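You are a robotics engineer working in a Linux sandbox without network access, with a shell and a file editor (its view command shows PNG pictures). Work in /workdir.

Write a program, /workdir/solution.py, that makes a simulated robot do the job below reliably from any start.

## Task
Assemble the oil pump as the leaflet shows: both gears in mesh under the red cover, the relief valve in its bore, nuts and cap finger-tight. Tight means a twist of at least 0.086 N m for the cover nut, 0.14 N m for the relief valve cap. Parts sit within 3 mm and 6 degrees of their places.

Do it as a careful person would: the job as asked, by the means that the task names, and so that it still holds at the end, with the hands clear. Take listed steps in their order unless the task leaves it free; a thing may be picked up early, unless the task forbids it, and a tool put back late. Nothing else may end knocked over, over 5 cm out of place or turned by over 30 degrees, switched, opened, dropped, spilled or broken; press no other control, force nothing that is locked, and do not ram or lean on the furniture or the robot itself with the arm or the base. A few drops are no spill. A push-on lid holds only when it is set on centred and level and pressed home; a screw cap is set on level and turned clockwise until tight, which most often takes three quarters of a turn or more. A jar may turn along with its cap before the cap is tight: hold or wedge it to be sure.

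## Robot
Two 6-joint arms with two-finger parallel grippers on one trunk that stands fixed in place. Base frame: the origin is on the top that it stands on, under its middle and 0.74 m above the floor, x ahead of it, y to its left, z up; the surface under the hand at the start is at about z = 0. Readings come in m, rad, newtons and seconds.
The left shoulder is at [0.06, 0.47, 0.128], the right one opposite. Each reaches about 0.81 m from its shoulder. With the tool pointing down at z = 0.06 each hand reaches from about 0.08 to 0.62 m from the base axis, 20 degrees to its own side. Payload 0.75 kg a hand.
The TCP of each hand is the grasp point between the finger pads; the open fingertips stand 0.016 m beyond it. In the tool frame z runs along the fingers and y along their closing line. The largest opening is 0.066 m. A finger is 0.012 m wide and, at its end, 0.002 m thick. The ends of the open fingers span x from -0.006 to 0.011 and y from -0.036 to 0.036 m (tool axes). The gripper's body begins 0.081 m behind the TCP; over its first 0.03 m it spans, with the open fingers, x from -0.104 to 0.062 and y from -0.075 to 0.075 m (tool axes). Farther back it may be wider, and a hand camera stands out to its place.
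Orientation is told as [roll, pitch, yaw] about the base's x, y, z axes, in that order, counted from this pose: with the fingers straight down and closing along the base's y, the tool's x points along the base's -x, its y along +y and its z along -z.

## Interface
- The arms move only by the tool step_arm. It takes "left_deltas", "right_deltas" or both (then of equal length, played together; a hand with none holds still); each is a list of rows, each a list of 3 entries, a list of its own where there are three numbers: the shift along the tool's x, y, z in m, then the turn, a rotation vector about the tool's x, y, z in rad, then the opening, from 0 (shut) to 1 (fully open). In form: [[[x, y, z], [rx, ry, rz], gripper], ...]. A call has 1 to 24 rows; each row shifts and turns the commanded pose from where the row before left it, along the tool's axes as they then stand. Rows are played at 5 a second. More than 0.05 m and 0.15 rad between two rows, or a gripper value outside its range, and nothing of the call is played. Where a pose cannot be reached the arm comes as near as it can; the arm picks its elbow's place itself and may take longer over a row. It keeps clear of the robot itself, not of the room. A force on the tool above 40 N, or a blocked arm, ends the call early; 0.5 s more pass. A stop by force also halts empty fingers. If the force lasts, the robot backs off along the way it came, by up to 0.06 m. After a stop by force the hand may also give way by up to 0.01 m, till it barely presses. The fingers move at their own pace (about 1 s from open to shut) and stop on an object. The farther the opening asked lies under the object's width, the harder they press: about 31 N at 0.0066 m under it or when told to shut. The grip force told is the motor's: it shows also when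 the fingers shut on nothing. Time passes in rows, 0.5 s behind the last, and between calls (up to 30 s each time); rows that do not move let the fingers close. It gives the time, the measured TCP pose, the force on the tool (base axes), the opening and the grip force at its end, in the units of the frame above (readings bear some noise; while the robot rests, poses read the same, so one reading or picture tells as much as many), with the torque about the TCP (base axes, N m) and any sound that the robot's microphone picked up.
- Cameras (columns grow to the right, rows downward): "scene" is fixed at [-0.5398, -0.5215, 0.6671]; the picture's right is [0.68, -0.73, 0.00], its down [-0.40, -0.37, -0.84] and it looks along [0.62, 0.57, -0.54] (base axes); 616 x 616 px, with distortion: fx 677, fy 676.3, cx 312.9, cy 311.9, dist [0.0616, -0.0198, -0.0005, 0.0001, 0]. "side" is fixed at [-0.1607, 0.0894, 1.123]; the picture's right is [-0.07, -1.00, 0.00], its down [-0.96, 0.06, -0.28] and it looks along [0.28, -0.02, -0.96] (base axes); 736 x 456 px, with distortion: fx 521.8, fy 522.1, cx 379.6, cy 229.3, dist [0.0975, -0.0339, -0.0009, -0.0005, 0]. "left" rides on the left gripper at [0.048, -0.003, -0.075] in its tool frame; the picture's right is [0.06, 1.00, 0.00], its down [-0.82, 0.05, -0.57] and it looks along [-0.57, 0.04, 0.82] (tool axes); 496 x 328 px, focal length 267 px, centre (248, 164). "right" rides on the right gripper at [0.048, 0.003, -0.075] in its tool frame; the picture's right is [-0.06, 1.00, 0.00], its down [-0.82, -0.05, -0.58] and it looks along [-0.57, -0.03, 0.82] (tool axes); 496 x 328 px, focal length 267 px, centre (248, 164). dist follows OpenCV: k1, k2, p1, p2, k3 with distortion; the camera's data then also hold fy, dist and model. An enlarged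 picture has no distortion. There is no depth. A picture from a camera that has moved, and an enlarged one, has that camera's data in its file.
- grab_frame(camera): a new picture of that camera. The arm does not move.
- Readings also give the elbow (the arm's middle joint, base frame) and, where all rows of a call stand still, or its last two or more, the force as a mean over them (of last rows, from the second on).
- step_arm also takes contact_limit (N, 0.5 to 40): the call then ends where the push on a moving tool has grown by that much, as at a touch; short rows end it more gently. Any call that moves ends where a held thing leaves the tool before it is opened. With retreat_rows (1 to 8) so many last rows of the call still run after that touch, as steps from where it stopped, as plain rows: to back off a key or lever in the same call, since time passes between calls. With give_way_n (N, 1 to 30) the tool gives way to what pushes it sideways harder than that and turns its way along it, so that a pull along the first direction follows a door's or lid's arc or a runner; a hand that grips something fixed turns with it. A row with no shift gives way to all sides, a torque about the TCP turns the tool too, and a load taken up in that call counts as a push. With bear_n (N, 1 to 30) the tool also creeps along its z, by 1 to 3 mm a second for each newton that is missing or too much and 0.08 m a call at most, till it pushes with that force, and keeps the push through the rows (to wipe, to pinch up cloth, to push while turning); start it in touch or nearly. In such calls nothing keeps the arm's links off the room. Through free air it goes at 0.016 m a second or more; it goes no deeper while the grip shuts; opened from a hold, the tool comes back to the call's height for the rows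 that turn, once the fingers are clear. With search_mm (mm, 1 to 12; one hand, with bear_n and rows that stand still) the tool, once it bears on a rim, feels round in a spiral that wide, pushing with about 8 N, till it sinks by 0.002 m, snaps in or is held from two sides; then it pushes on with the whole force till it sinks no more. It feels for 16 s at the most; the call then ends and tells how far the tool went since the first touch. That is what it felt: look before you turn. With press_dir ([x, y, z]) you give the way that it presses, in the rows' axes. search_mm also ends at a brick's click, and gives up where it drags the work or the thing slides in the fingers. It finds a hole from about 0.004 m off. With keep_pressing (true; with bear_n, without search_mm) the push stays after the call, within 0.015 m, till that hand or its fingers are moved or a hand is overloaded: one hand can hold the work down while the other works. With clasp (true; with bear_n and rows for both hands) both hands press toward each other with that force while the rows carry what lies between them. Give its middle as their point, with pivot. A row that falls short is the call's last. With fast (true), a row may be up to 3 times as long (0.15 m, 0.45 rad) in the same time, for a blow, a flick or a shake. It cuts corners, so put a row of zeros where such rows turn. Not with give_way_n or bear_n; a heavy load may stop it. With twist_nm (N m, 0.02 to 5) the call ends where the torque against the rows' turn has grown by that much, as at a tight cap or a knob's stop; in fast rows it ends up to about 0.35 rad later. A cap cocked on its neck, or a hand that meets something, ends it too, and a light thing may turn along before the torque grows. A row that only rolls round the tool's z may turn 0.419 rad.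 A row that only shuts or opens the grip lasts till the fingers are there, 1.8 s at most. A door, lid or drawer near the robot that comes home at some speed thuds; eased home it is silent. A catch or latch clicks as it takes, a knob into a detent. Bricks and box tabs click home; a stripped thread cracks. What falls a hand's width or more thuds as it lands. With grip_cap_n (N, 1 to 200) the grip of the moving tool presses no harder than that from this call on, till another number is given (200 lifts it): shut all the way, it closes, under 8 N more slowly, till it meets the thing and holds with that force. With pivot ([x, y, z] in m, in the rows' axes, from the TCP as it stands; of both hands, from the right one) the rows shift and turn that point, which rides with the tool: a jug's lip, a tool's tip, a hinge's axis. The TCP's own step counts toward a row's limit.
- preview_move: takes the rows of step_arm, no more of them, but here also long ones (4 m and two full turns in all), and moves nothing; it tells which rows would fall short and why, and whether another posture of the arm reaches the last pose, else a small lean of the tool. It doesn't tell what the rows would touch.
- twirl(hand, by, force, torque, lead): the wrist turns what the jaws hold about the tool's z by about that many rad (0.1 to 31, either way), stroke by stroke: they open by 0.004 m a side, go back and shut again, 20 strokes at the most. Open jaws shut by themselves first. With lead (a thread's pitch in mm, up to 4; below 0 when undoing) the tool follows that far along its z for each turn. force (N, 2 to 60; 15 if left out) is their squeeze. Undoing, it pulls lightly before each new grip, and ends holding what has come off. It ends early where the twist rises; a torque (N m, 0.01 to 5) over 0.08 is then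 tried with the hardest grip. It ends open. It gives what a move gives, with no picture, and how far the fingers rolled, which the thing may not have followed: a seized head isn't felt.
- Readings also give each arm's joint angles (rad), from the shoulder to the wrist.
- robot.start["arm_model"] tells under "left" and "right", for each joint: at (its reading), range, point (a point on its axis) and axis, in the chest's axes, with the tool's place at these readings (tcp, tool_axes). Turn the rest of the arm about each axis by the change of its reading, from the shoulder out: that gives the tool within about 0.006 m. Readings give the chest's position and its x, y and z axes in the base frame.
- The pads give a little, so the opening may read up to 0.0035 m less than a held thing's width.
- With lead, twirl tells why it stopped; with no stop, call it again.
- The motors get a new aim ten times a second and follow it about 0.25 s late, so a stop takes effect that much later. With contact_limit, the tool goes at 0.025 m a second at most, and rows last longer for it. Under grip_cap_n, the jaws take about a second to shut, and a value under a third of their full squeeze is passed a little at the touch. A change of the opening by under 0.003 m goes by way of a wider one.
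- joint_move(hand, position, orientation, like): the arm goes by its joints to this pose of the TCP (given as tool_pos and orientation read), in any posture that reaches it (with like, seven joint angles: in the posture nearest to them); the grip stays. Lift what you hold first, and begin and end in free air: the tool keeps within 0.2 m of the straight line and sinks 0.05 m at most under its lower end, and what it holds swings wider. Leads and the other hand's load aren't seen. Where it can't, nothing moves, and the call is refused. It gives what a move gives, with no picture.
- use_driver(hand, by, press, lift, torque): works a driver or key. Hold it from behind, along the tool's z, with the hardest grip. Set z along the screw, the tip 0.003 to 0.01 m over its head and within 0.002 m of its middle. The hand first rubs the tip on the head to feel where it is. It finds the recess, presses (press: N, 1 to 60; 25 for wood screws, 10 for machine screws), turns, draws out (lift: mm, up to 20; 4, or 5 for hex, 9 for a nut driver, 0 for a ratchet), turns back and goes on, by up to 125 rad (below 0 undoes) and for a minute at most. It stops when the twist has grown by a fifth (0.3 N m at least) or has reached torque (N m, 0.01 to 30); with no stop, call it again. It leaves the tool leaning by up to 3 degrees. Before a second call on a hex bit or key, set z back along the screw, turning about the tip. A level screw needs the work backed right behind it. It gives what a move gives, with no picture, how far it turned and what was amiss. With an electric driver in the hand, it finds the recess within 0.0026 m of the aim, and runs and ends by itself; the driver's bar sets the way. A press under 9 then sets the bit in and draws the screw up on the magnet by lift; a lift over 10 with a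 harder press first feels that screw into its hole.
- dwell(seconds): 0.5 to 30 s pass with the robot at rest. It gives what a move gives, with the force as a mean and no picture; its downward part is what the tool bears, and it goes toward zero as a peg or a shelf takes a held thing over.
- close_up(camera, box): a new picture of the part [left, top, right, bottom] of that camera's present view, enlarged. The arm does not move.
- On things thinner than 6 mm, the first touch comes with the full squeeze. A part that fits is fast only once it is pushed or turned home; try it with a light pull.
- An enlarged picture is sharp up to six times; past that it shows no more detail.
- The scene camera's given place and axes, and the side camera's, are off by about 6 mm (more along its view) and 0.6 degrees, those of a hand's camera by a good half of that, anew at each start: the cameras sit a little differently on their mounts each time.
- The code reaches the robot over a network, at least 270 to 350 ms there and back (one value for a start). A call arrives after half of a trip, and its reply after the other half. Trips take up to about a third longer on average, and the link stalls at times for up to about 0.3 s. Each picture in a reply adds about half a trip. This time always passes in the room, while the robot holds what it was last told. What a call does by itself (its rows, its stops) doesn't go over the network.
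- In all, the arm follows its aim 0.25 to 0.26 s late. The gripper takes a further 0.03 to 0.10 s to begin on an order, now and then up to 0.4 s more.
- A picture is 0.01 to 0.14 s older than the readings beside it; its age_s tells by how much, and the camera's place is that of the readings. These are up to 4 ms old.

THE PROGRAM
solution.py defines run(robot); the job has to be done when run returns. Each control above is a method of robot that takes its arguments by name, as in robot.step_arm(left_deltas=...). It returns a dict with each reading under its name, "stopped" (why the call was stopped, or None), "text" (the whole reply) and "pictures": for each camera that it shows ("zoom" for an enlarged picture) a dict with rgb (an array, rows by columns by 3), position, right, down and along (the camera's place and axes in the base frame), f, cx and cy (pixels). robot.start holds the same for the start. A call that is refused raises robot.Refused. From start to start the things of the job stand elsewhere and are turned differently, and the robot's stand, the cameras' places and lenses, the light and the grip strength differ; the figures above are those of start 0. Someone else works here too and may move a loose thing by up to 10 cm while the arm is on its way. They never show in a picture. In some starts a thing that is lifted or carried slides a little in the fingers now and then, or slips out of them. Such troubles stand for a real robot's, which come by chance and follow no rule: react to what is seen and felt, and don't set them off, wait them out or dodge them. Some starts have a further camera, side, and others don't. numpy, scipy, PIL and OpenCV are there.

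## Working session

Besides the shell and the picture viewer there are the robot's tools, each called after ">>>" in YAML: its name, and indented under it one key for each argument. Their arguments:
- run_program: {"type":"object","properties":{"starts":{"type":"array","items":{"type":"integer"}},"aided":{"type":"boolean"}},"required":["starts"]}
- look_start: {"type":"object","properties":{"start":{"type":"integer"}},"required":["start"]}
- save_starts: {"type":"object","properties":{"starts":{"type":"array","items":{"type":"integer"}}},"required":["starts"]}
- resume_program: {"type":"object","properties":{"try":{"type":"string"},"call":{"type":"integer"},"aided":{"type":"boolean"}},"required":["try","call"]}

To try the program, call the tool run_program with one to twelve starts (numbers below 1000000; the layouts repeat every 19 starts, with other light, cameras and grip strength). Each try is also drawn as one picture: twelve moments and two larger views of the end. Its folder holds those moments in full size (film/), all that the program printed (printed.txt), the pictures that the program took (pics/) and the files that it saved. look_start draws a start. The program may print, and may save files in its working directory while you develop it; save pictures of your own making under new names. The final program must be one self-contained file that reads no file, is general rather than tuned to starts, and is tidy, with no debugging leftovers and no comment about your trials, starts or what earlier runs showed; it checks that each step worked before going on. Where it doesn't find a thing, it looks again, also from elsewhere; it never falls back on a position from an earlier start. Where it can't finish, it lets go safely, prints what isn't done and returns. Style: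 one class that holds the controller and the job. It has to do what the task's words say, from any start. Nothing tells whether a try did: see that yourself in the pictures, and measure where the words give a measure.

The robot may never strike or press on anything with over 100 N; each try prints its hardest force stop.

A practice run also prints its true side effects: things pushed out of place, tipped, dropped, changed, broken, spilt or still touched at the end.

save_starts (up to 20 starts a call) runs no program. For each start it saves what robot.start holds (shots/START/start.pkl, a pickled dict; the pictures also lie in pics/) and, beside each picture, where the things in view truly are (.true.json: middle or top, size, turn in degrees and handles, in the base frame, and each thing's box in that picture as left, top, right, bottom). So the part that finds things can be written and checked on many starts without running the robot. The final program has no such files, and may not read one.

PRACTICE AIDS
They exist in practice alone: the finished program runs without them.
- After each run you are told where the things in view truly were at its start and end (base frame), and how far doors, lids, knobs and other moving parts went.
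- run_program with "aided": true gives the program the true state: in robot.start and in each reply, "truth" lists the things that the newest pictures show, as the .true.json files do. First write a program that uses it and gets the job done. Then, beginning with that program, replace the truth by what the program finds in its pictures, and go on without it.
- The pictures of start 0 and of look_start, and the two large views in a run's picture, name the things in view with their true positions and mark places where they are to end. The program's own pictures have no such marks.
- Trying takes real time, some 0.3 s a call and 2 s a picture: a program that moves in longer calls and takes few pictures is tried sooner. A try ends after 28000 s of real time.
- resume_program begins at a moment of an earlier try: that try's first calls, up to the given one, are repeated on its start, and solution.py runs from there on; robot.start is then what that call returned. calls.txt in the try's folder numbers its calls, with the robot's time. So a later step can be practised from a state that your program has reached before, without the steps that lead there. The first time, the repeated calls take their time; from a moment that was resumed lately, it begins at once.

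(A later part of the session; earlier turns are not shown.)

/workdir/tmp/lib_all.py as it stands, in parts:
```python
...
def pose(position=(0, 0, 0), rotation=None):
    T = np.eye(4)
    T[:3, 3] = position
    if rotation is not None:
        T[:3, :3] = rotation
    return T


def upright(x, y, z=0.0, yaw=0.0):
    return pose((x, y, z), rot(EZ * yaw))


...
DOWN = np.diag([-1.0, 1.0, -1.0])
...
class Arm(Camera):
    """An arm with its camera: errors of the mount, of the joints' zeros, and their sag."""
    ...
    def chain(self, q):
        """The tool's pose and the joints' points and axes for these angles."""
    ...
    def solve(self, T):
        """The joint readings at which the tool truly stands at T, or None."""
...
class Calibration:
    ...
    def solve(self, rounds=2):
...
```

```bash
cd /workdir && cat dbg.py dev.py ed.py mk.sh mont.py exp4.py exp6.py && cat layouts.txt
```

```text
import pickle, time, traceback
np.set_printoptions(precision=2, suppress=True, linewidth=200)
K = np.array([1, 1, 1, 57.3, 57.3, 57.3])
NAMES={'oil pump body':'body','drive gear':'drive','idler gear':'idler','pump cover':'cover','cover nut':'nut','relief plunger':'plunger','relief spring':'spring','relief valve cap':'cap'}
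def true_pose(t):
    k=NAMES[t['name']]; c=np.array(t['centre'])*1000
    T=upright(c[0],c[1],t['foot_top_z'][0]*1000,t['yaw']*DEG)
    if k=='body': T=T@pose((0,-11.5,0))
    return T
class Dev(PumpAssembly):
    def __init__(self, robot):
        self.reply = robot.start; self.moves = []; self.n = 0; self.t0 = time.time(); self.truth = robot.start.get('truth'); self.lf = open('log.txt', 'w'); self.kept = []
        super().__init__(robot)
    def log(self, *a):
        print('%.0f/%.0f' % (self.reply['time_s'], time.time() - self.t0), *[round(float(x), 3) if isinstance(x, (float, np.floating)) else x for x in a], file=self.lf, flush=True)
    def note(self, reply):
        self.truth = reply.get('truth') or self.truth
    def show(self, name, view, part, match):
        self.n += 1
        T = match.T if name.startswith('lost') else part.T
        self.log('#%d' % self.n, name, 'share', match.share, match.count, 'T', T[:3, 3], 'yaw %.1f tilt %.1f' % (yaw_of(T) / DEG, tilt_of(T) / DEG), 'lm', part.landmark)
        im = view.rgb[:, :, ::-1].copy()
        for u, v in view.outline(part.shape, T)[2][::2]: im[int(round(v)), int(round(u))] = (0, 255, 0)
        cv2.imwrite('v%03d_%s.jpg' % (self.n, name), im)
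    def state(self, tag):
        self.log('STATE', tag)
        for a in self.arms: self.log(a.name, a.errors[:6] * K, a.errors[6:] / DEG, a.trim[1] * 1e3, a.trim[-1] * 1e3)
        pickle.dump(self.moves, open('moves.pkl', 'wb'))
    def truth_survey(self):
        for t in self.truth:
            if t['name'] in NAMES: self.bench.parts.append(Part(NAMES[t['name']], true_pose(t)))
            if t['name'] == 'leaflet':
                T = upright(t['centre'][0] * 1000, t['centre'][1] * 1000, 0, t['yaw'] * DEG)
                self.bench.fixtures['leaflet'] = apply(T, [(x, -96 + 139 * s, 265 * s) for x in np.linspace(-210, 210, 29) for s in np.linspace(0, 1, 21)]), 15
        self.body = [p for p in self.bench.parts if p.kind == 'body'][0]
    def tell(self, *kinds):
        self.note(self.robot.grab_frame(camera='side'))
        b = [true_pose(t) for t in self.truth if t['name'] == 'oil pump body']
        for t in self.truth:
            if NAMES.get(t['name']) in kinds + ('body',): self.log('TRUE', t['name'], t['centre'], t['foot_top_z'], t['yaw'], t['tilt'], (inv(b[0]) @ true_pose(t))[:3, 3] if b else '')
import glob,pickle,os,sys,json,time
src=''.join(open(f).read() for f in sorted(glob.glob('/workdir/src/[a-y]_*.py')))
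open('/workdir/tmp/lib_all.py','w').write(src)
exec(compile(src,'/workdir/tmp/lib_all.py','exec'))
from mont import mont
np.set_printoptions(precision=2,suppress=True,linewidth=170)
NAMES={'oil pump body':'body','drive gear':'drive','idler gear':'idler','pump cover':'cover','cover nut':'nut','relief plunger':'plunger','relief spring':'spring','relief valve cap':'cap'}
def true_pose(t):
    k=NAMES[t['name']]; c=np.array(t['centre'])*1000
    T=upright(c[0],c[1],t['foot_top_z'][0]*1000,t['yaw']*DEG)
    if k=='body': T=T@pose((0,-11.5,0))
    return T
def draw(view,items,crop=None,out=500,gain=1.0):
    im=np.clip(view.rgb[:,:,::-1]*gain,0,255).astype('u1')
    px=[view.outline(s,T)[2] for s,T in items]
    l,t,r,b=0,0,im.shape[1],im.shape[0]
    if crop and len(px[0]):
        l,t=np.maximum(px[0].min(0)-crop,0).astype(int); r,b=np.minimum(px[0].max(0)+crop,view.size).astype(int)
    k=out/max(r-l,b-t)
    im=cv2.resize(im[t:b,l:r],None,fx=k,fy=k,interpolation=cv2.INTER_CUBIC)
    for p,c in zip(px,[(0,255,0),(255,0,255),(0,255,255),(255,255,0),(0,128,255)]*9):
        for u,v in (p+0.5-(l,t))*k-0.5: cv2.circle(im,(int(round(u*16)),int(round(v*16))),10,c,-1,cv2.LINE_AA,4)
    return im
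def last(start=None):
    return sorted(glob.glob('/workdir/runs/*'+(f'_start{start}' if start is not None else '')))[-1]
def undist(p):
    if 'dist' not in p: return p
    K=np.array([[p['f'],0,p['cx']-.5],[0,p['fy'],p['cy']-.5],[0,0,1]]); K2=K.copy(); K2[1,1]=p['f']
    q=dict(p); q['rgb']=cv2.undistort(p['rgb'],K,p['dist'],None,K2); return q
def sub(path,*pairs):
    path='/workdir/src/'+path if '/' not in path else path
    s=open(path).read()
    for a,b in zip(pairs[::2],pairs[1::2]):
        if a not in s: print('MISSING in',path,':',a[:70]); continue
        s=s.replace(a,b)
    open(path,'w').write(s)
cat src/[a-y]_*.py dbg.py $1 > solution.py; python3 -m py_compile solution.py
import sys,cv2,numpy as np,os
def mont(files,out,n=3,w=None,label=True):
    ims=[]
    for f in files:
        im=cv2.imread(f) if isinstance(f,str) else f
        if w: im=cv2.resize(im,(w,int(im.shape[0]*w/im.shape[1])),interpolation=cv2.INTER_CUBIC if w>im.shape[1] else cv2.INTER_AREA)
        im=im.copy()
        if label and isinstance(f,str): cv2.putText(im,os.path.basename(f),(4,14),0,.45,(0,255,255),1)
        ims.append(im)
    H=max(i.shape[0] for i in ims);W=max(i.shape[1] for i in ims)
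    ims=[cv2.copyMakeBorder(i,0,H-i.shape[0],0,W-i.shape[1],0) for i in ims]
    n=min(n,len(ims))
    while len(ims)%n: ims.append(ims[0]*0)
    cv2.imwrite(out,np.vstack([np.hstack(ims[j:j+n]) for j in range(0,len(ims),n)]))
if __name__=='__main__':
    mont(sys.argv[4:],sys.argv[1],int(sys.argv[2]),int(sys.argv[3]) or None)
def run(robot):
    j=Dev(robot)
    try: go(j)
    except Exception: traceback.print_exc(); j.log(traceback.format_exc())
    j.state('end')
def go(j):
    j.truth_survey()
    for a in j.arms: j.find_fingers(a); j.anchor(a)
    for a in j.arms: j.park(a)
    P={p.kind:p for p in j.bench.parts}
    for a in j.arms:
        for yaw in(-1.2,1.2):
            j.travel(a,upright(j.body.T[0,3]-20,j.body.T[1,3]+np.sign(a.base[1])*30,135,yaw)@pose(rotation=DOWN)); j.look(a,j.body)
        j.park(a)
    j.state('cal')
    last=None
    for k in('drive','idler','cover','plunger','spring'):
        p=P[k]; seat,rise=SEATS[k]
        step={'drive':36,'idler':36,'cover':360}.get(k,15)
        seats=[seat@upright(0,0,0,t*DEG) for t in range(0,360,step)]
        t0=time.time(); c,a,g,T=j.bench.best_grip(p,p.T,[j.body.T@s for s in seats],rise+28,[0])
        j.log('PLAN',k,c,a and a.name,time.time()-t0)
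        if last and last is not a: j.park(last)
        last=a; seat=inv(j.body.T)@T
        j.pick(a,p,g); j.offer(a,seat,rise+2)
        left=j.lower(a,raised(j.body.T@seat,-3 if k in('drive','idler','cover') else 0)@inv(a.hold))
        j.look_in_hand(a); j.log('REL',between(seat,inv(j.body.T)@p.T)*K)
        j.set_fingers(a,g.width+7); a.held=None; p.seat=seat
        j.glide(a,raised(a.tool(),35)); j.tell(k); j.look(a,j.body); j.state(k)
def run(robot):
    robot.start=pickle.load(open('/workdir/shots/2/start.pkl','rb'))
    j=Dev(robot)
    try: go(j)
    except Exception: traceback.print_exc(); j.log(traceback.format_exc())
    j.state('end')
def go(j):
    a=j.arms[1]; j.find_fingers(a)
    j.order('dwell',seconds=.5); j.tell(); j.truth_survey()
    P={}
    for p in j.bench.parts:
        P.setdefault(p.kind,[]).append(p)
        if p.kind not in('nut','cap','body'): p.seat=SEATS[p.kind][0]
    j.anchor(a); j.glide(a,raised(a.tool(),25))
    for yaw in(1.2,):
        j.travel(a,upright(j.body.T[0,3]-20,j.body.T[1,3]-30,135,yaw)@pose(rotation=DOWN)); j.look(a,j.body)
    def rep(tag,T):
        r=j.reply; j.log(tag,(between(T,a.tool())*K)[[0,1,2,5]],'F',r['right_ft_force'],'M',r['right_torque'][2],'lag %.1f'%((a.command-a.q)[5]*1e3),'gap',a.gap,r['right_grasp_force'],{k:v for k,v in r.items() if not k.startswith(('left','right','chest')) and k not in('text','time_s','pictures','truth') and v})
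    def tell(p):
        j.note(j.robot.grab_frame(camera='right'))
        t=min((t for t in j.truth if NAMES.get(t['name'])==p.kind),key=lambda t:np.linalg.norm(np.array(t['centre'])*1000-p.T[:3,3]))
        j.log('   true',t['centre'][2],t['foot_top_z'],t['yaw'],[(b['centre'][:2],b['yaw']) for b in j.truth if b['name']=='oil pump body'])
    for p,seat in((P['nut'][0],SEATS['nut'][0]),(P['cap'][0],SEATS['cap'][0])):
        k=p.kind; rise=SEATS[k][1] if k=='nut' else 30
        c,_,g,T=j.bench.best_grip(p,p.T,[p.T],20,[0])
        j.pick(a,p,g)
        seats=[seat@upright(0,0,0,t*DEG) for t in range(0,360,10)]
        seat=min(seats,key=lambda s:(lambda q:9 if q is None else abs(q[5]+(1.6 if k=='nut' else 2.9)))(a.solve(j.body.T@s@inv(a.hold))))
        j.offer(a,seat,rise+2); j.log('hold',a.hold[:3,3],a.hold[:3,2])
        T=j.body.T@seat@inv(a.hold)
        left=j.lower(a,T,3); rep('down',T)
        j.look_in_hand(a); j.log('REL',between(seat,inv(j.body.T)@p.T)*K); tell(p)
        e=np.eye(6)[5]; r0=a.q[5]; z=(a.tool()-T)[2,3]
        for stroke in range(14 if k=='nut' else 12):
            z=max(z-.6,0); q=a.solve(raised(T,z)); c=a.balance(q); c[1]+=np.clip(.008+.006*((a.tool()-T)[2,3]-z),-.02,.022) if stroke else .024; c[5]=a.command[5]
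            r=j.send(a,[c]+[np.r_[c[:5],r0+np.pi*n/10] for n in range(1,11)],twist_nm=.13); rep('turn',T); tell(p)
            B=[b for b in j.truth if b['name']=='oil pump body'][0]
            if stroke==0: y0=B['yaw']
            if abs(B['yaw']-y0)>5 or r['stopped']: break
            j.set_fingers(a,g.width*1.16+4); c=a.balance(q); j.send(a,[np.r_[c[:5],a.command[5]],np.r_[c[:5],r0]])
            j.set_fingers(a,0)
        j.set_fingers(a,0); rep('bal',T)
        for i in range(8):
            j.send(a,[a.command+e*(.02 if i<6 else .1)]); rep('inch',T)
        tell(p)
        j.set_fingers(a,g.width*1.16+4); a.held=None; p.seat=seat
        j.glide(a,raised(a.tool(),35)); tell(p); j.body.T=true_pose([b for b in j.truth if b['name']=='oil pump body'][0]); j.body.landmark=None; j.look(a,j.body)
== 0 ['scene', 'right', 'left', 'side'] [0.3957, 0.4705, 0.2042] [0.2967, -0.3978, 0.3194] [0.0001, 0.0001, 0.1279] [0.06, 0.47, 0.0] [0.06, -0.47, 0.0]
    scene [-0.5398 -0.5215  0.6671] [ 0.6157  0.5707 -0.5434] 677.0 (616, 616, 3)
    side [-0.1607  0.0894  1.123 ] [ 0.282  -0.0188 -0.9592] 521.8 (456, 736, 3)
    267.1 (328, 496, 3)
     cover nut [0.16, -0.221, 0.006] [0.019, 0.019, 0.011] 169.0 0
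     cover nut [0.317, -0.23, 0.006] [0.019, 0.019, 0.011] -13.0 0
     drive gear [0.022, 0.153, 0.035] [0.041, 0.04, 0.07] -53.0 0
     duct tape [0.5, -0.45, 0.024] [0.115, 0.115, 0.048] -78.0 0
     idler gear [0.085, 0.231, 0.025] [0.041, 0.04, 0.05] 46.0 0
     leaflet [0.423, 0.072, 0.133] [0.42, 0.193, 0.265] -98.0 0
     oil pump body [0.149, -0.045, 0.039] [0.128, 0.107, 0.077] 102.0 0
     pump cover [0.136, 0.121, 0.013] [0.116, 0.056, 0.026] -46.0 0
     relief plunger [0.048, -0.053, 0.018] [0.014, 0.014, 0.036] 72.0 0
     relief spring [0.148, -0.169, 0.014] [0.012, 0.012, 0.028] 110.0 0
     relief valve cap [0.047, -0.245, 0.017] [0.031, 0.027, 0.034] 1.0 0
== 1 ['scene', 'right', 'left', 'side'] [0.3973, 0.4699, 0.283] [0.3196, -0.3753, 0.2883] [-0.0001, -0.0001, 0.128] [0.06, 0.47, 0.0] [0.06, -0.47, 0.0]
    scene [-0.3953 -0.7623  0.3898] [ 0.6342  0.7206 -0.2802] 658.1 (616, 616, 3)
    side [-0.0074  0.0795  1.1513] [ 0.1127 -0.0061 -0.9936] 519.7 (456, 736, 3)
    267.1 (328, 496, 3)
     cover nut [0.231, -0.192, 0.006] [0.019, 0.019, 0.011] 90.0 0
     cover nut [0.27, -0.044, 0.006] [0.019, 0.019, 0.011] -165.0 0
     drive gear [0.123, 0.179, 0.035] [0.041, 0.04, 0.07] 133.0 0
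     duct tape [0.5, -0.35, 0.024] [0.115, 0.115, 0.048] -78.0 0
     idler gear [0.328, 0.267, 0.025] [0.041, 0.04, 0.05] 109.0 0
     leaflet [0.416, -0.002, 0.133] [0.42, 0.193, 0.265] -96.0 0
     oil pump body [0.045, -0.3, 0.039] [0.128, 0.107, 0.077] -169.0 0
     pump cover [0.147, 0.014, 0.013] [0.116, 0.056, 0.026] -90.0 0
     relief plunger [0.233, -0.04, 0.018] [0.014, 0.014, 0.036] 51.0 0
     relief spring [0.171, -0.253, 0.014] [0.012, 0.012, 0.028] 118.0 0
     relief valve cap [0.111, -0.117, 0.017] [0.031, 0.027, 0.034] -32.0 0
== 2 ['scene', 'right', 'left', 'side'] [0.2897, 0.0134, 0.2228] [0.3421, -0.2408, 0.2708] [0.0, -0.0002, 0.128] [0.06, 0.47, 0.0] [0.06, -0.47, 0.0]
    scene [-0.549  -0.8472  0.9262] [ 0.5265  0.6014 -0.6009] 823.1 (616, 616, 3)
    side [-0.2079 -0.1703  1.0352] [ 0.2984  0.0657 -0.9522] 601.2 (456, 736, 3)
    267.1 (328, 496, 3)
     cover nut [0.05, -0.102, 0.006] [0.019, 0.019, 0.011] 62.0 0
     cover nut [0.067, -0.255, 0.006] [0.019, 0.019, 0.011] -72.0 0
     drive gear [0.118, -0.195, 0.035] [0.041, 0.04, 0.07] -60.0 0
     duct tape [0.5, -0.45, 0.024] [0.115, 0.115, 0.048] -78.0 0
     idler gear [0.182, 0.279, 0.025] [0.041, 0.04, 0.05] -37.0 0
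     leaflet [0.44, -0.085, 0.133] [0.42, 0.193, 0.265] -92.0 0
     oil pump body [0.203, -0.011, 0.039] [0.128, 0.107, 0.077] 114.0 0
     pump cover [0.092, 0.167, 0.013] [0.116, 0.056, 0.026] -32.0 0
     relief plunger [0.318, -0.403, 0.018] [0.014, 0.014, 0.036] -127.0 0
     relief spring [0.215, -0.137, 0.014] [0.012, 0.012, 0.028] 153.0 0
     relief valve cap [0.274, -0.123, 0.017] [0.031, 0.027, 0.034] -3.0 0
== 3 ['scene', 'right', 'left', 'side'] [0.3509, 0.0504, 0.2234] [0.3327, -0.2541, 0.2666] [-0.0, 0.0, 0.1281] [0.06, 0.47, 0.0] [0.06, -0.47, 0.0]
    scene [0.0754 0.5767 0.93  ] [ 0.0282 -0.55   -0.8347] 561.0 (616, 616, 3)
    side [-0.1514 -0.112   1.0728] [ 0.2351  0.1015 -0.9667] 443.1 (456, 736, 3)
    267.1 (328, 496, 3)
     cover nut [0.119, -0.362, 0.006] [0.019, 0.019, 0.011] 52.0 0
     cover nut [0.39, -0.204, 0.006] [0.019, 0.019, 0.011] 2.0 0
     drive gear [0.085, -0.016, 0.035] [0.041, 0.04, 0.07] 67.0 0
     duct tape [0.5, -0.35, 0.024] [0.115, 0.115, 0.048] -78.0 0
     idler gear [0.236, 0.399, 0.025] [0.041, 0.04, 0.05] 71.0 0
     leaflet [0.447, 0.059, 0.133] [0.42, 0.193, 0.265] -80.0 0
     oil pump body [0.094, -0.198, 0.039] [0.128, 0.107, 0.077] 147.0 0
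     pump cover [0.129, 0.204, 0.013] [0.116, 0.056, 0.026] 170.0 0
     relief plunger [0.272, -0.032, 0.018] [0.014, 0.014, 0.036] 49.0 0
     relief spring [0.143, -0.085, 0.014] [0.012, 0.012, 0.028] -3.0 0
     relief valve cap [0.235, 0.025, 0.017] [0.031, 0.027, 0.034] -41.0 0
== 4 ['scene', 'right', 'left', 'side'] [0.2904, -0.0035, 0.2234] [0.3212, -0.2681, 0.2668] [-0.0, 0.0, 0.128] [0.06, 0.47, 0.0] [0.06, -0.47, 0.0]
    scene [-0.4534 -0.5119  0.645 ] [ 0.6434  0.5523 -0.5302] 618.7 (616, 616, 3)
    side [-0.1335  0.0789  1.0679] [ 0.2142  0.0015 -0.9768] 496.9 (456, 736, 3)
    267.1 (328, 496, 3)
     cover nut [0.006, -0.136, 0.006] [0.019, 0.019, 0.011] 123.0 0
     cover nut [0.214, -0.011, 0.006] [0.019, 0.019, 0.011] 26.0 0
     drive gear [0.159, 0.113, 0.035] [0.041, 0.04, 0.07] 33.0 0
     duct tape [0.5, -0.35, 0.024] [0.115, 0.115, 0.048] -78.0 0
     idler gear [0.297, 0.398, 0.025] [0.041, 0.04, 0.05] -116.0 0
     leaflet [0.435, 0.082, 0.133] [0.42, 0.193, 0.265] -108.0 0
< truncated lines 240-257 >
...  relief plunger [0.118, -0.206, 0.018] [0.014, 0.014, 0.036] 131.0 0
     relief spring [0.033, -0.115, 0.014] [0.012, 0.012, 0.028] 91.0 0
     relief valve cap [0.126, -0.101, 0.017] [0.031, 0.027, 0.034] 77.0 0
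== 6 ['scene', 'right', 'left', 'side'] [0.3957, 0.4709, 0.2041] [0.3096, -0.4124, 0.355] [0.0001, -0.0, 0.128] [0.06, 0.47, 0.0] [0.06, -0.47, 0.0]
    scene [-0.3605 -0.8947  1.1063] [ 0.4274  0.5729 -0.6994] 823.1 (616, 616, 3)
    side [-0.0558  0.0107  1.1848] [ 0.159  -0.0279 -0.9869] 527.1 (456, 736, 3)
    267.1 (328, 496, 3)
     cover nut [0.021, -0.313, 0.006] [0.019, 0.019, 0.011] 177.0 0
     cover nut [0.109, -0.21, 0.006] [0.019, 0.019, 0.011] 121.0 0
     drive gear [0.087, 0.053, 0.035] [0.041, 0.04, 0.07] -175.0 0
     duct tape [0.5, -0.45, 0.024] [0.115, 0.115, 0.048] -78.0 0
     idler gear [0.219, 0.064, 0.025] [0.041, 0.04, 0.05] -129.0 0
     oil pump body [0.133, -0.113, 0.039] [0.128, 0.107, 0.077] 90.0 0
     pump cover [0.097, 0.268, 0.013] [0.116, 0.056, 0.026] -115.0 0
     relief plunger [0.212, -0.437, 0.018] [0.014, 0.014, 0.036] 139.0 0
     relief spring [0.105, -0.251, 0.014] [0.012, 0.012, 0.028] 21.0 0
     relief valve cap [0.231, -0.026, 0.017] [0.031, 0.027, 0.034] -76.0 0
== 7 ['scene', 'right', 'left', 'side'] [0.322, 0.148, 0.225] [0.3249, -0.1411, 0.2247] [-0.0001, -0.0, 0.128] [0.06, 0.47, 0.0] [0.06, -0.47, 0.0]
    scene [-0.2132 -0.3695  0.8724] [ 0.4039  0.455  -0.7936] 631.1 (616, 616, 3)
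    side [-0.285   0.0202  1.3253] [ 0.3217 -0.0074 -0.9468] 601.2 (456, 736, 3)
    267.1 (328, 496, 3)
     cover nut [0.142, -0.159, 0.006] [0.019, 0.019, 0.011] -72.0 0
     cover nut [0.183, -0.017, 0.006] [0.019, 0.019, 0.011] 153.0 0
     drive gear [0.103, -0.03, 0.035] [0.041, 0.04, 0.07] -17.0 0
     duct tape [0.5, -0.35, 0.024] [0.115, 0.115, 0.048] -78.0 0
     idler gear [0.249, 0.239, 0.025] [0.041, 0.04, 0.05] 165.0 0
     leaflet [0.432, 0.009, 0.133] [0.42, 0.193, 0.265] -93.0 0
     oil pump body [0.124, 0.108, 0.039] [0.128, 0.107, 0.077] -84.0 0
     pump cover [0.046, 0.316, 0.013] [0.116, 0.056, 0.026] -1.0 0
     relief plunger [0.32, -0.282, 0.018] [0.014, 0.014, 0.036] -134.0 0
     relief spring [0.297, 0.083, 0.014] [0.012, 0.012, 0.028] 173.0 0
     relief valve cap [0.233, -0.088, 0.017] [0.031, 0.027, 0.034] -20.0 0
== 8 ['scene', 'right', 'left', 'side'] [0.3265, 0.1385, 0.2256] [0.325, -0.1414, 0.2247] [0.0001, 0.0002, 0.1277] [0.06, 0.47, 0.0] [0.06, -0.47, 0.0]
    scene [-0.1442  0.4679  0.8314] [ 0.3606 -0.482  -0.7985] 684.6 (616, 616, 3)
    side [ 0.508  -0.063   0.9998] [-0.3548  0.0503 -0.9336] 541.1 (456, 736, 3)
    267.1 (328, 496, 3)
     cover nut [0.198, 0.348, 0.006] [0.019, 0.019, 0.011] 70.0 0
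     cover nut [0.247, 0.09, 0.006] [0.019, 0.019, 0.011] -126.0 0
     drive gear [0.031, -0.327, 0.028] [0.041, 0.04, 0.07] -179.0 46
     idler gear [0.161, -0.123, 0.025] [0.041, 0.04, 0.05] -94.0 0
     oil pump body [0.133, -0.013, 0.039] [0.128, 0.107, 0.077] -176.0 0
     pump cover [0.203, -0.274, 0.013] [0.116, 0.056, 0.026] 35.0 0
     relief plunger [0.025, -0.104, 0.018] [0.014, 0.014, 0.036] -116.0 0
     relief spring [0.104, 0.257, 0.014] [0.012, 0.012, 0.028] 96.0 0
     relief valve cap [0.114, 0.121, 0.017] [0.031, 0.027, 0.034] -137.0 0
== 9 ['scene', 'right', 'left', 'side'] [0.3957, 0.4694, 0.2048] [0.2676, -0.3659, 0.3265] [-0.0, -0.0001, 0.128] [0.06, 0.47, 0.0] [0.06, -0.47, 0.0]
    scene [-0.3318 -0.5682  0.7758] [ 0.4529  0.5785 -0.6784] 720.6 (616, 616, 3)
    side [-0.1786 -0.0377  1.0997] [ 0.3192 -0.0255 -0.9474] 500.4 (456, 736, 3)
    267.1 (328, 496, 3)
     cover nut [0.217, -0.024, 0.006] [0.019, 0.019, 0.011] 146.0 0
     cover nut [0.228, -0.092, 0.006] [0.019, 0.019, 0.011] -35.0 0
     drive gear [0.25, 0.159, 0.035] [0.041, 0.04, 0.07] -86.0 0
     duct tape [0.5, -0.35, 0.024] [0.115, 0.115, 0.048] -78.0 0
     idler gear [0.14, 0.105, 0.025] [0.041, 0.04, 0.05] -156.0 0
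     oil pump body [0.052, -0.165, 0.039] [0.128, 0.107, 0.077] 16.0 0
     pump cover [0.139, 0.334, 0.013] [0.116, 0.056, 0.026] 96.0 0
     relief plunger [0.163, -0.27, 0.018] [0.014, 0.014, 0.036] -125.0 0
     relief spring [0.026, -0.307, 0.014] [0.012, 0.012, 0.028] -66.0 0
     relief valve cap [0.158, -0.051, 0.017] [0.031, 0.027, 0.034] -8.0 0
== 10 ['scene', 'right', 'left', 'side'] [0.2897, 0.0094, 0.2232] [0.3917, -0.4392, 0.249] [-0.0, -0.0001, 0.128] [0.06, 0.47, 0.0] [0.06, -0.47, 0.0]
    scene [-0.2018 -0.6672  0.8412] [ 0.4172  0.5836 -0.6967] 541.8 (616, 616, 3)
    side [ 0.271  -0.331   1.0697] [-0.1795  0.2743 -0.9447] 601.2 (456, 736, 3)
    267.1 (328, 496, 3)
     cover nut [0.052, -0.096, 0.006] [0.019, 0.019, 0.011] 31.0 0
     cover nut [0.157, -0.234, 0.006] [0.019, 0.019, 0.011] -33.0 0
     drive gear [0.111, 0.313, 0.02] [0.041, 0.04, 0.07] 88.0 90
     duct tape [0.5, -0.4, 0.024] [0.115, 0.115, 0.048] -78.0 0
     idler gear [0.313, 0.318, 0.025] [0.041, 0.04, 0.05] 16.0 0
     leaflet [0.382, -0.086, 0.133] [0.42, 0.193, 0.265] -89.0 0
     oil pump body [0.172, 0.052, 0.039] [0.128, 0.107, 0.077] -84.0 0
     pump cover [0.079, 0.215, 0.013] [0.116, 0.056, 0.026] 165.0 0
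     relief plunger [0.028, -0.277, 0.018] [0.014, 0.014, 0.036] -177.0 0
     relief spring [0.207, -0.072, 0.014] [0.012, 0.012, 0.028] -75.0 0
     relief valve cap [0.109, -0.349, 0.017] [0.031, 0.027, 0.034] 127.0 0
== 11 ['scene', 'right', 'left', 'side'] [0.396, 0.4697, 0.2041] [0.3148, -0.3863, 0.3265] [-0.0002, 0.0001, 0.1282] [0.06, 0.47, 0.0] [0.06, -0.47, 0.0]
    scene [-0.3896 -0.4319  0.8202] [ 0.6042  0.3963 -0.6913] 542.1 (616, 616, 3)
    side [-0.0504  0.1996  1.1046] [ 0.1959 -0.0613 -0.9787] 601.2 (456, 736, 3)
    267.1 (328, 496, 3)
     cover nut [0.096, -0.2, 0.006] [0.019, 0.019, 0.011] 173.0 0
     cover nut [0.172, -0.228, 0.006] [0.019, 0.019, 0.011] 131.0 0
     drive gear [0.279, 0.298, 0.035] [0.041, 0.04, 0.07] 143.0 0
     duct tape [0.5, -0.45, 0.024] [0.115, 0.115, 0.048] -78.0 0
     idler gear [0.203, 0.023, 0.025] [0.041, 0.04, 0.05] 164.0 0
     leaflet [0.444, -0.047, 0.133] [0.42, 0.193, 0.265] -104.0 0
     oil pump body [0.203, -0.097, 0.039] [0.128, 0.107, 0.077] -161.0 0
     pump cover [0.04, 0.247, 0.013] [0.116, 0.056, 0.026] 92.0 0
     relief plunger [0.107, 0.082, 0.018] [0.014, 0.014, 0.036] -33.0 0
     relief spring [0.174, -0.326, 0.014] [0.012, 0.012, 0.028] 67.0 0
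     relief valve cap [0.016, -0.151, 0.017] [0.031, 0.027, 0.034] 121.0 0
== 12 ['scene', 'right', 'left', 'side'] [0.3177, 0.1572, 0.2665] [0.325, -0.1393, 0.2251] [-0.0002, 0.0001, 0.128] [0.06, 0.47, 0.0] [0.06, -0.47, 0.0]
    scene [-0.1868 -0.3871  0.8871] [ 0.2751  0.4151 -0.8672] 654.9 (616, 616, 3)
    side [-0.113   0.2334  1.04  ] [ 0.1492 -0.2571 -0.9548] 593.9 (456, 736, 3)
    267.1 (328, 496, 3)
     cover nut [-0.003, -0.216, 0.006] [0.019, 0.019, 0.011] -84.0 0
     cover nut [0.099, -0.126, 0.006] [0.019, 0.019, 0.011] 53.0 0
     drive gear [0.279, 0.379, 0.035] [0.041, 0.04, 0.07] -128.0 0
     duct tape [0.5, -0.35, 0.024] [0.115, 0.115, 0.048] -78.0 0
     idler gear [0.101, 0.198, 0.025] [0.041, 0.04, 0.05] -76.0 0
     leaflet [0.455, 0.107, 0.133] [0.42, 0.193, 0.265] -91.0 0
     oil pump body [0.193, 0.005, 0.039] [0.128, 0.107, 0.077] 12.0 0
     pump cover [0.101, 0.289, 0.013] [0.116, 0.056, 0.026] 7.0 0
     relief plunger [0.258, 0.131, 0.018] [0.014, 0.014, 0.036] -104.0 0
     relief spring [0.041, -0.094, 0.014] [0.012, 0.012, 0.028] 72.0 0
     relief valve cap [0.275, -0.154, 0.017] [0.031, 0.027, 0.034] -123.0 0
== 13 ['scene', 'right', 'left', 'side'] [0.3959, 0.4709, 0.2467] [0.3384, -0.4212, 0.251] [-0.0001, 0.0001, 0.128] [0.06, 0.47, 0.0] [0.06, -0.47, 0.0]
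    scene [-0.1937 -0.4731  0.9527] [ 0.3454  0.4606 -0.8176] 578.8 (616, 616, 3)
    side [-0.1297  0.2373  1.0967] [ 0.3408 -0.1497 -0.9281] 527.8 (456, 736, 3)
    267.1 (328, 496, 3)
     cover nut [0.004, -0.285, 0.006] [0.019, 0.019, 0.011] 52.0 0
     cover nut [0.265, -0.236, 0.006] [0.019, 0.019, 0.011] 64.0 0
     drive gear [0.074, -0.065, 0.035] [0.041, 0.04, 0.07] 68.0 0
     duct tape [0.5, -0.45, 0.024] [0.115, 0.115, 0.048] -78.0 0
     idler gear [0.267, 0.253, 0.025] [0.041, 0.04, 0.05] -91.0 0
     leaflet [0.431, -0.05, 0.133] [0.42, 0.193, 0.265] -94.0 0
     oil pump body [0.224, -0.1, 0.039] [0.128, 0.107, 0.077] 79.0 0
     pump cover [0.032, 0.268, 0.013] [0.116, 0.056, 0.026] -39.0 0
     relief plunger [0.105, -0.329, 0.018] [0.014, 0.014, 0.036] 62.0 0
     relief spring [0.214, -0.339, 0.014] [0.012, 0.012, 0.028] -39.0 0
     relief valve cap [0.111, -0.194, 0.017] [0.031, 0.027, 0.034] -174.0 0
== 14 ['scene', 'right', 'left', 'side'] [0.3966, 0.4694, 0.2864] [0.2714, -0.4058, 0.2916] [-0.0002, 0.0001, 0.1279] [0.06, 0.47, 0.0] [0.06, -0.47, 0.0]
    scene [-0.328  -0.5066  0.8246] [ 0.5555  0.4538 -0.6968] 600.6 (616, 616, 3)
    side [-0.1488  0.0491  1.1012] [ 0.3176 -0.0164 -0.9481] 595.3 (456, 736, 3)
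    267.1 (328, 496, 3)
     cover nut [0.021, -0.124, 0.006] [0.019, 0.019, 0.011] -176.0 0
     cover nut [0.17, -0.35, 0.006] [0.019, 0.019, 0.011] -70.0 0
     drive gear [0.149, 0.016, 0.035] [0.041, 0.04, 0.07] 153.0 0
     duct tape [0.5, -0.45, 0.024] [0.115, 0.115, 0.048] -78.0 0
     idler gear [0.252, 0.035, 0.025] [0.041, 0.04, 0.05] 119.0 0
     oil pump body [0.144, -0.109, 0.039] [0.128, 0.107, 0.077] -71.0 0
     pump cover [0.013, 0.268, 0.013] [0.116, 0.056, 0.026] -47.0 0
     relief plunger [0.249, -0.228, 0.018] [0.014, 0.014, 0.036] 92.0 0
     relief spring [0.047, -0.32, 0.014] [0.012, 0.012, 0.028] 60.0 0
     relief valve cap [0.153, -0.276, 0.017] [0.031, 0.027, 0.034] 54.0 0
== 15 ['scene', 'right', 'left', 'side'] [0.2752, 0.2238, 0.301] [0.2901, -0.0028, 0.2225] [-0.0, -0.0, 0.1282] [0.06, 0.47, 0.0] [0.06, -0.47, 0.0]
    scene [-0.2667 -0.6836  1.0711] [ 0.3192  0.5829 -0.7472] 823.1 (616, 616, 3)
    side [-0.047  -0.1008  1.0216] [ 0.1806  0.1678 -0.9691] 542.1 (456, 736, 3)
    267.1 (328, 496, 3)
     cover nut [0.04, -0.093, 0.006] [0.019, 0.019, 0.011] -117.0 0
     cover nut [0.108, -0.008, 0.006] [0.019, 0.019, 0.011] -121.0 0
     drive gear [0.102, 0.312, 0.02] [0.041, 0.04, 0.07] 98.0 90
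     duct tape [0.5, -0.35, 0.024] [0.115, 0.115, 0.048] -78.0 0
     idler gear [0.273, 0.376, 0.025] [0.041, 0.04, 0.05] 24.0 0
     leaflet [0.445, 0.03, 0.133] [0.42, 0.193, 0.265] -87.0 0
     oil pump body [0.139, 0.136, 0.039] [0.128, 0.107, 0.077] -126.0 0
     pump cover [0.014, 0.3, 0.013] [0.116, 0.056, 0.026] 97.0 0
     relief plunger [0.172, -0.053, 0.018] [0.014, 0.014, 0.036] 124.0 0
     relief spring [-0.005, -0.179, 0.014] [0.012, 0.012, 0.028] 25.0 0
     relief valve cap [0.066, -0.267, 0.017] [0.031, 0.027, 0.034] -18.0 0
== 16 ['scene', 'right', 'left', 'side'] [0.3405, 0.0992, 0.2574] [0.358, -0.2157, 0.2259] [0.0002, -0.0001, 0.1281] [0.06, 0.47, 0.0] [0.06, -0.47, 0.0]
    scene [-0.261   0.4616  0.652 ] [ 0.4814 -0.6194 -0.6202] 697.3 (616, 616, 3)
    side [ 0.3425 -0.0589  1.0366] [-0.084  -0.0619 -0.9945] 426.1 (456, 736, 3)
    267.1 (328, 496, 3)
     cover nut [0.115, 0.102, 0.006] [0.019, 0.019, 0.011] -16.0 0
     cover nut [0.174, 0.275, 0.006] [0.019, 0.019, 0.011] -115.0 0
     drive gear [0.028, -0.13, 0.035] [0.041, 0.04, 0.07] -3.0 0
     idler gear [0.22, -0.378, 0.025] [0.041, 0.04, 0.05] 162.0 0
     oil pump body [0.147, -0.063, 0.039] [0.128, 0.107, 0.077] 174.0 0
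     pump cover [0.217, -0.2, 0.013] [0.116, 0.056, 0.026] 15.0 0
     relief plunger [0.289, 0.049, 0.018] [0.014, 0.014, 0.036] 157.0 0
     relief spring [0.019, 0.075, 0.014] [0.012, 0.012, 0.028] 88.0 0
     relief valve cap [0.168, 0.148, 0.017] [0.031, 0.027, 0.034] 9.0 0
== 17 ['scene', 'right', 'left', 'side'] [0.3955, 0.4698, 0.2044] [0.3664, -0.4684, 0.322] [-0.0, 0.0001, 0.1279] [0.06, 0.47, 0.0] [0.06, -0.47, 0.0]
    scene [-0.4116 -0.3933  0.9057] [ 0.5464  0.4206 -0.7242] 603.5 (616, 616, 3)
    side [0.4777 0.0425 1.1105] [-0.3888 -0.0536 -0.9198] 601.2 (456, 736, 3)
    267.1 (328, 496, 3)
     cover nut [0.201, -0.408, 0.006] [0.019, 0.019, 0.011] 93.0 0
     cover nut [0.234, -0.239, 0.006] [0.019, 0.019, 0.011] -1.0 0
     drive gear [0.098, 0.16, 0.018] [0.041, 0.04, 0.07] -96.0 112
     duct tape [0.5, -0.45, 0.024] [0.115, 0.115, 0.048] -78.0 0
     idler gear [0.157, 0.283, 0.025] [0.041, 0.04, 0.05] 51.0 0
     oil pump body [0.121, -0.161, 0.039] [0.128, 0.107, 0.077] 156.0 0
     pump cover [0.048, 0.21, 0.013] [0.116, 0.056, 0.026] -116.0 0
     relief plunger [0.202, -0.018, 0.018] [0.014, 0.014, 0.036] 38.0 0
     relief spring [0.081, 0.051, 0.014] [0.012, 0.012, 0.028] -156.0 0
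     relief valve cap [0.213, -0.305, 0.017] [0.031, 0.027, 0.034] -87.0 0
== 18 ['scene', 'right', 'left', 'side'] [0.3414, 0.0971, 0.2458] [0.3518, -0.227, 0.2256] [0.0, 0.0, 0.1282] [0.06, 0.47, 0.0] [0.06, -0.47, 0.0]
    scene [-0.2426 -0.5314  0.7572] [ 0.4457  0.5485 -0.7074] 693.5 (616, 616, 3)
    side [-0.3109 -0.1396  1.3289] [ 0.3336  0.1519 -0.9304] 601.2 (456, 736, 3)
    267.1 (328, 496, 3)
     cover nut [0.089, -0.251, 0.006] [0.019, 0.019, 0.011] 167.0 0
     cover nut [0.241, -0.292, 0.006] [0.019, 0.019, 0.011] 48.0 0
     drive gear [0.107, -0.017, 0.035] [0.041, 0.04, 0.07] 92.0 0
     duct tape [0.5, -0.35, 0.024] [0.115, 0.115, 0.048] -78.0 0
     idler gear [0.221, 0.411, 0.025] [0.041, 0.04, 0.05] -96.0 0
     leaflet [0.416, 0.158, 0.133] [0.42, 0.193, 0.265] -90.0 0
     oil pump body [0.236, 0.107, 0.039] [0.128, 0.107, 0.077] 83.0 0
     pump cover [0.049, 0.327, 0.013] [0.116, 0.056, 0.026] 33.0 0
     relief plunger [0.135, -0.1, 0.018] [0.014, 0.014, 0.036] 71.0 0
     relief spring [-0.001, -0.163, 0.014] [0.012, 0.012, 0.028] 48.0 0
     relief valve cap [0.116, -0.341, 0.017] [0.031, 0.027, 0.034] 83.0 0
== 19 ['scene', 'right', 'left', 'side'] [0.3964, 0.4708, 0.2547] [0.2657, -0.3613, 0.2608] [-0.0, 0.0001, 0.128] [0.06, 0.47, 0.0] [0.06, -0.47, 0.0]
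    scene [-0.8045 -0.8693  0.4288] [ 0.6872  0.6949 -0.2118] 823.1 (616, 616, 3)
    side [ 0.3122 -0.2488  1.0765] [-0.2049  0.2847 -0.9364] 478.6 (456, 736, 3)
    267.1 (328, 496, 3)
     cover nut [0.16, -0.221, 0.006] [0.019, 0.019, 0.011] 169.0 0
     cover nut [0.317, -0.23, 0.006] [0.019, 0.019, 0.011] -13.0 0
     drive gear [0.022, 0.153, 0.035] [0.041, 0.04, 0.07] -53.0 0
     duct tape [0.5, -0.45, 0.024] [0.115, 0.115, 0.048] -78.0 0
     idler gear [0.085, 0.231, 0.025] [0.041, 0.04, 0.05] 46.0 0
     leaflet [0.423, 0.072, 0.133] [0.42, 0.193, 0.265] -98.0 0
     oil pump body [0.149, -0.045, 0.039] [0.128, 0.107, 0.077] 102.0 0
     pump cover [0.136, 0.121, 0.013] [0.116, 0.056, 0.026] -46.0 0
     relief plunger [0.048, -0.053, 0.018] [0.014, 0.014, 0.036] 72.0 0
     relief spring [0.148, -0.169, 0.014] [0.012, 0.012, 0.028] 110.0 0
     relief valve cap [0.047, -0.245, 0.017] [0.031, 0.027, 0.034] 1.0 0
```

```bash
cd /workdir && ls runs shots/0 shots/0/pics start0/pics && cat shots/0/pics/*side*.true.json | head -c 3000; cat t7.py
```

```text
runs:
002_start0
003_start0
004_start1
004_start4
005_start0
005_start2
006_start0
007_start0
008_start0
009_start2
010_start0
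010_start2
010_start21
011_start2
012_start2
013_start2
014_start2

shots/0:
pics
start.pkl

shots/0/pics:
000_left.json
000_left.png
000_left.true.json
000_right.json
000_right.png
000_right.true.json
000_scene.json
000_scene.png
000_scene.true.json
000_side.json
000_side.png
000_side.true.json

start0/pics:
000_left.json
000_left.png
000_right.json
000_right.png
000_scene.json
000_scene.png
000_side.json
000_side.png
{"time_s": 0.0, "things": [{"name": "oil pump body", "centre": [0.149, -0.045, 0.039], "size": [0.128, 0.107, 0.077], "yaw": 102.0, "tilt": 0, "foot_top_z": [0.0, 0.077], "box": [396, 205, 458, 256]}, {"name": "drive gear", "centre": [0.022, 0.153, 0.035], "size": [0.041, 0.04, 0.07], "yaw": -53.0, "tilt": 0, "foot_top_z": [0.0, 0.07], "box": [332, 284, 352, 305]}, {"name": "idler gear", "centre": [0.085, 0.231, 0.025], "size": [0.041, 0.04, 0.05], "yaw": 46.0, "tilt": 0, "foot_top_z": [0.0, 0.05], "box": [294, 257, 314, 278]}, {"name": "pump cover", "centre": [0.136, 0.121, 0.013], "size": [0.116, 0.056, 0.026], "yaw": -46.0, "tilt": 0, "foot_top_z": [0.0, 0.026], "box": [334, 222, 373, 264]}, {"name": "relief plunger", "centre": [0.048, -0.053, 0.018], "size": [0.014, 0.014, 0.036], "yaw": 72.0, "tilt": 0, "foot_top_z": [0.0, 0.036], "box": [434, 273, 441, 280]}, {"name": "relief spring", "centre": [0.148, -0.169, 0.014], "size": [0.012, 0.012, 0.028], "yaw": 110.0, "tilt": 0, "foot_top_z": [0.0, 0.028], "box": [481, 224, 489, 232]}, {"name": "cover nut", "centre": [0.16, -0.221, 0.006], "size": [0.019, 0.019, 0.011], "yaw": 169.0, "tilt": 0, "foot_top_z": [0.0, 0.011], "box": [502, 218, 510, 227]}, {"name": "cover nut", "centre": [0.317, -0.23, 0.006], "size": [0.019, 0.019, 0.011], "yaw": -13.0, "tilt": 0, "foot_top_z": [0.0, 0.011], "box": [497, 152,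 505, 161]}, {"name": "relief valve cap", "centre": [0.047, -0.245, 0.017], "size": [0.031, 0.027, 0.034], "yaw": 1.0, "tilt": 0, "foot_top_z": [0.0, 0.034], "box": [518, 262, 535, 278]}, {"name": "duct tape", "centre": [0.5, -0.45, 0.024], "size": [0.115, 0.115, 0.048], "yaw": -78.0, "tilt": 0, "foot_top_z": [0.0, 0.048], "box": [558, 46, 618, 103]}, {"name": "leaflet", "centre": [0.423, 0.072, 0.133], "size": [0.42, 0.193, 0.265], "yaw": -98.0, "tilt": 0, "foot_top_z": [0.0, 0.265], "box": [256, 25, 478, 168]}]}from dev import *
K=np.array([1,1,1,57.3,57.3,57.3]); ims=[]
fits=pickle.load(open('tmp/fits_hand.pkl','rb'))
for s in(0,2):
    st=pickle.load(open(f'shots/{s}/start.pkl','rb')); f=f'runs/005_start{s}/hand.pkl'; am,log=pickle.load(open(f,'rb'))
    arms={h:Arm(h,st) for h in('left','right')}; cal=Calibration(list(arms.values()))
    for h,a in arms.items():
        print(h,a.mount[:3,3],rotvec(a.mount)*57.3)
        t0=time.time(); T=upright(200,a.base[1]*.3,50,1)@pose(rotation=DOWN); q=a.solve(T); print(time.time()-t0,q,between(a.tool(q),T)*K)
        for e in log:
            if e['t'] is None and e['h']==h:
                a.read(e['r']); sh=fingers_shape(a.gap); bl=[(FINGER[1],T) for T in finger_poses(a.gap)]
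                v=View(e['pics'][0],a.lens(),bl)
                sc,shift=v.slide(sh,np.eye(4),8,.4)
                T=pose(v.T[:3,:2]@shift/v.scale(np.zeros(3)))
                m=refine(sh,T,[v],[4,4,4,.01,.01,.01],(3,2,1,.6,.4,.3))
                print('  ',round(a.gap),round(sc,2),round(m.share,2),m.count,between(a.lens(),inv(m.T)@a.lens())*K)
                if a.gap>60: mm=m
                if h=='right' and s==0 and (a.gap>60 or 10<a.gap<20):
                    ims.append(draw(v,[(sh,m.T)],None,600,1.5))
                    v=View(e['pics'][0],inv(m.T)@a.lens(),a.solids(np.eye(4),a.gap)[:4]); px=np.mgrid[0:496:4,0:328:4].reshape(2,-1).T
                    ok=v.open_to(v.T[:3,3]+v.rays(px)*200); im=v.rgb[:,:,::-1].copy()
                    for u,w in px[~ok]: im[w,u]=(0,0,255)
                    ims.append(cv2.resize(im,ims[-1].shape[1::-1]))
        a.fm=mm
    L={}
    for g,i,k,C,T,share in fits:
        if g!=f: continue
        e=log[i]; a=arms[e['h']]; a.read(e['r']); eye=a.eye(a.q)
        m=refine(SHAPES[k],eye@inv(C)@T,[View(p,eye) for p in e['pics']],[10,10,10,.1,.1,.1],(.6,.4,.3))
        key=(k,tuple(e['t']['centre']))
        if key not in L: L[key]=cal.add_landmark(m.T),true_pose(e['t'])
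        cal.add(a,eye,m,SHAPES[k].reach,L[key][0])
    fs=[]
    for a in arms.values(): cal.add_fingers(a,a.fm)
    fs,cal.finger_sightings=cal.finger_sightings,[]
    for it in range(2):
        t0=time.time(); cal.solve(6); print('solve',time.time()-t0,len(cal.sightings))
        for a in arms.values(): print(a.name,a.errors[:6]*K,a.errors[6:]*57.3)
        cal.finger_sightings=fs
    for key,(i,T) in L.items(): print(key[0],between(T,cal.landmark(i))*K)
mont(ims,'tmp/a.jpg',2,600)
```

View /workdir/start0/pics/000_side.png

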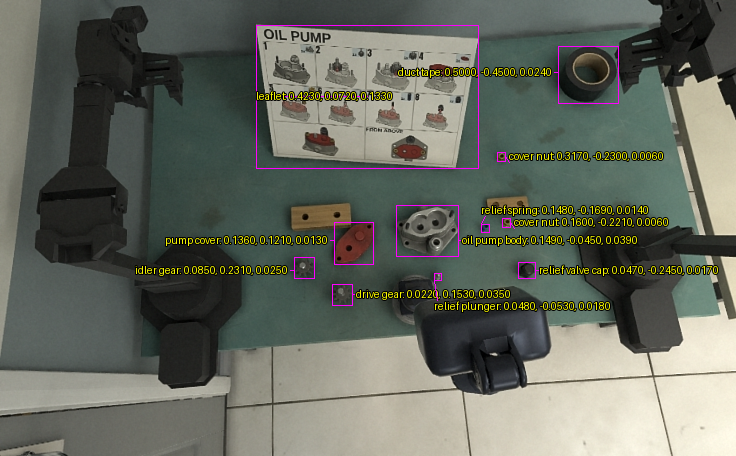

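View /workdir/start0/pics/000_scene.png

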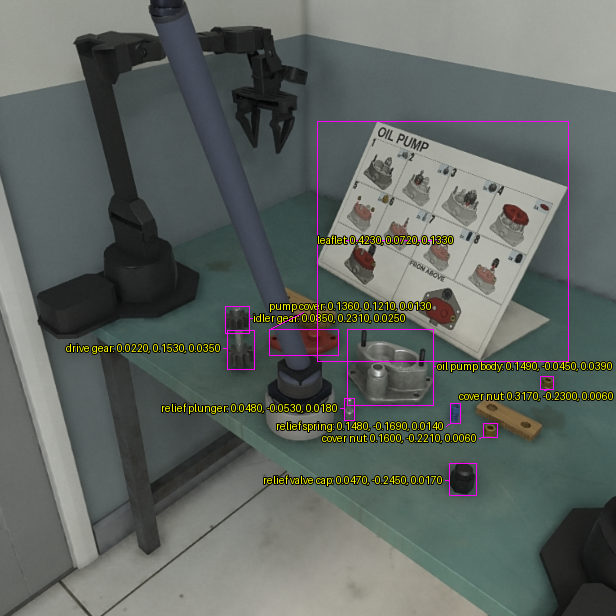

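```bash
cd /workdir && cat > t8.py <<'E'
from dev import *
st=pickle.load(open('shots/0/start.pkl','rb')); a=Arm('left',st)
print(a.points,a.home[:3,3],a.limits)
for z in(20,60,120,200,255):
    row=[]
    for d in(110,130,150,180,220,270):
        q=a.solve(upright(60,470-d,z,-1.57)@pose(rotation=DOWN))
        row.append(None if q is None else (a.chain(q)[1][2][1:]-(470,0)).round())
    print(z,*row)
E
python3 t8.py; ls runs/014_start2 runs/014_start2/pics | head -30; cat runs/014_start2/pics/$(ls runs/014_start2/pics | grep zoom.json | head -1)
```

```text
[[ 60.  470.   80. ]
 [ 60.  470.  128. ]
 [ 99.3 470.1 431.4]
 [298.5 470.6 413.1]
 [398.  470.8 403.9]
 [396.8 470.7 299.2]] [395.8 470.6 204.2] [[-3.05  3.05]
 [-1.82  1.22]
 [ 0.03  3.11]
 [-3.05  3.05]
 [-1.83  2.2 ]
 [-3.05  3.05]]
20 None None [ 67. 426.] [ 32. 432.] [-10. 434.] [-55. 429.]
60 [161. 388.] [133. 403.] [107. 415.] [ 70. 426.] [ 25. 433.] [-25. 433.]
120 [185. 371.] [162. 387.] [139. 401.] [104. 416.] [ 60. 428.] [  7. 434.]
200 [188. 369.] [169. 383.] [150. 395.] [120. 410.] [ 79. 424.] [ 28. 433.]
255 [179. 376.] [162. 387.] [144. 398.] [117. 411.] [ 78. 424.] [ 29. 433.]
runs/014_start2:
calls.txt
film
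film.png
log.txt
moves.pkl
pics
printed.txt
solution.py
v001_look_body.jpg
v002_look_nut.jpg
v003_look_nut.jpg
v004_held_nut.jpg
v005_held_nut.jpg
v006_held_nut.jpg
v007_look_body.jpg
v008_held_nut.jpg
v009_look_body.jpg
v010_held_nut.jpg
v011_look_body.jpg
v012_look_cap.jpg
v013_look_cap.jpg
v014_held_cap.jpg
v015_held_cap.jpg
v016_held_cap.jpg
v017_look_body.jpg
v018_held_cap.jpg
v019_look_body.jpg
v020_held_cap.jpg
v021_look_body.jpg
{"position": [0.1697, -0.0624, 0.1945], "right": [-0.9978, 0.0545, 0.0389], "down": [0.0668, 0.8526, 0.5182], "along": [-0.0049, 0.5197, -0.8544], "f": 333.7, "cx": 309.8, "cy": 204.9, "age_s": 0.028}
```

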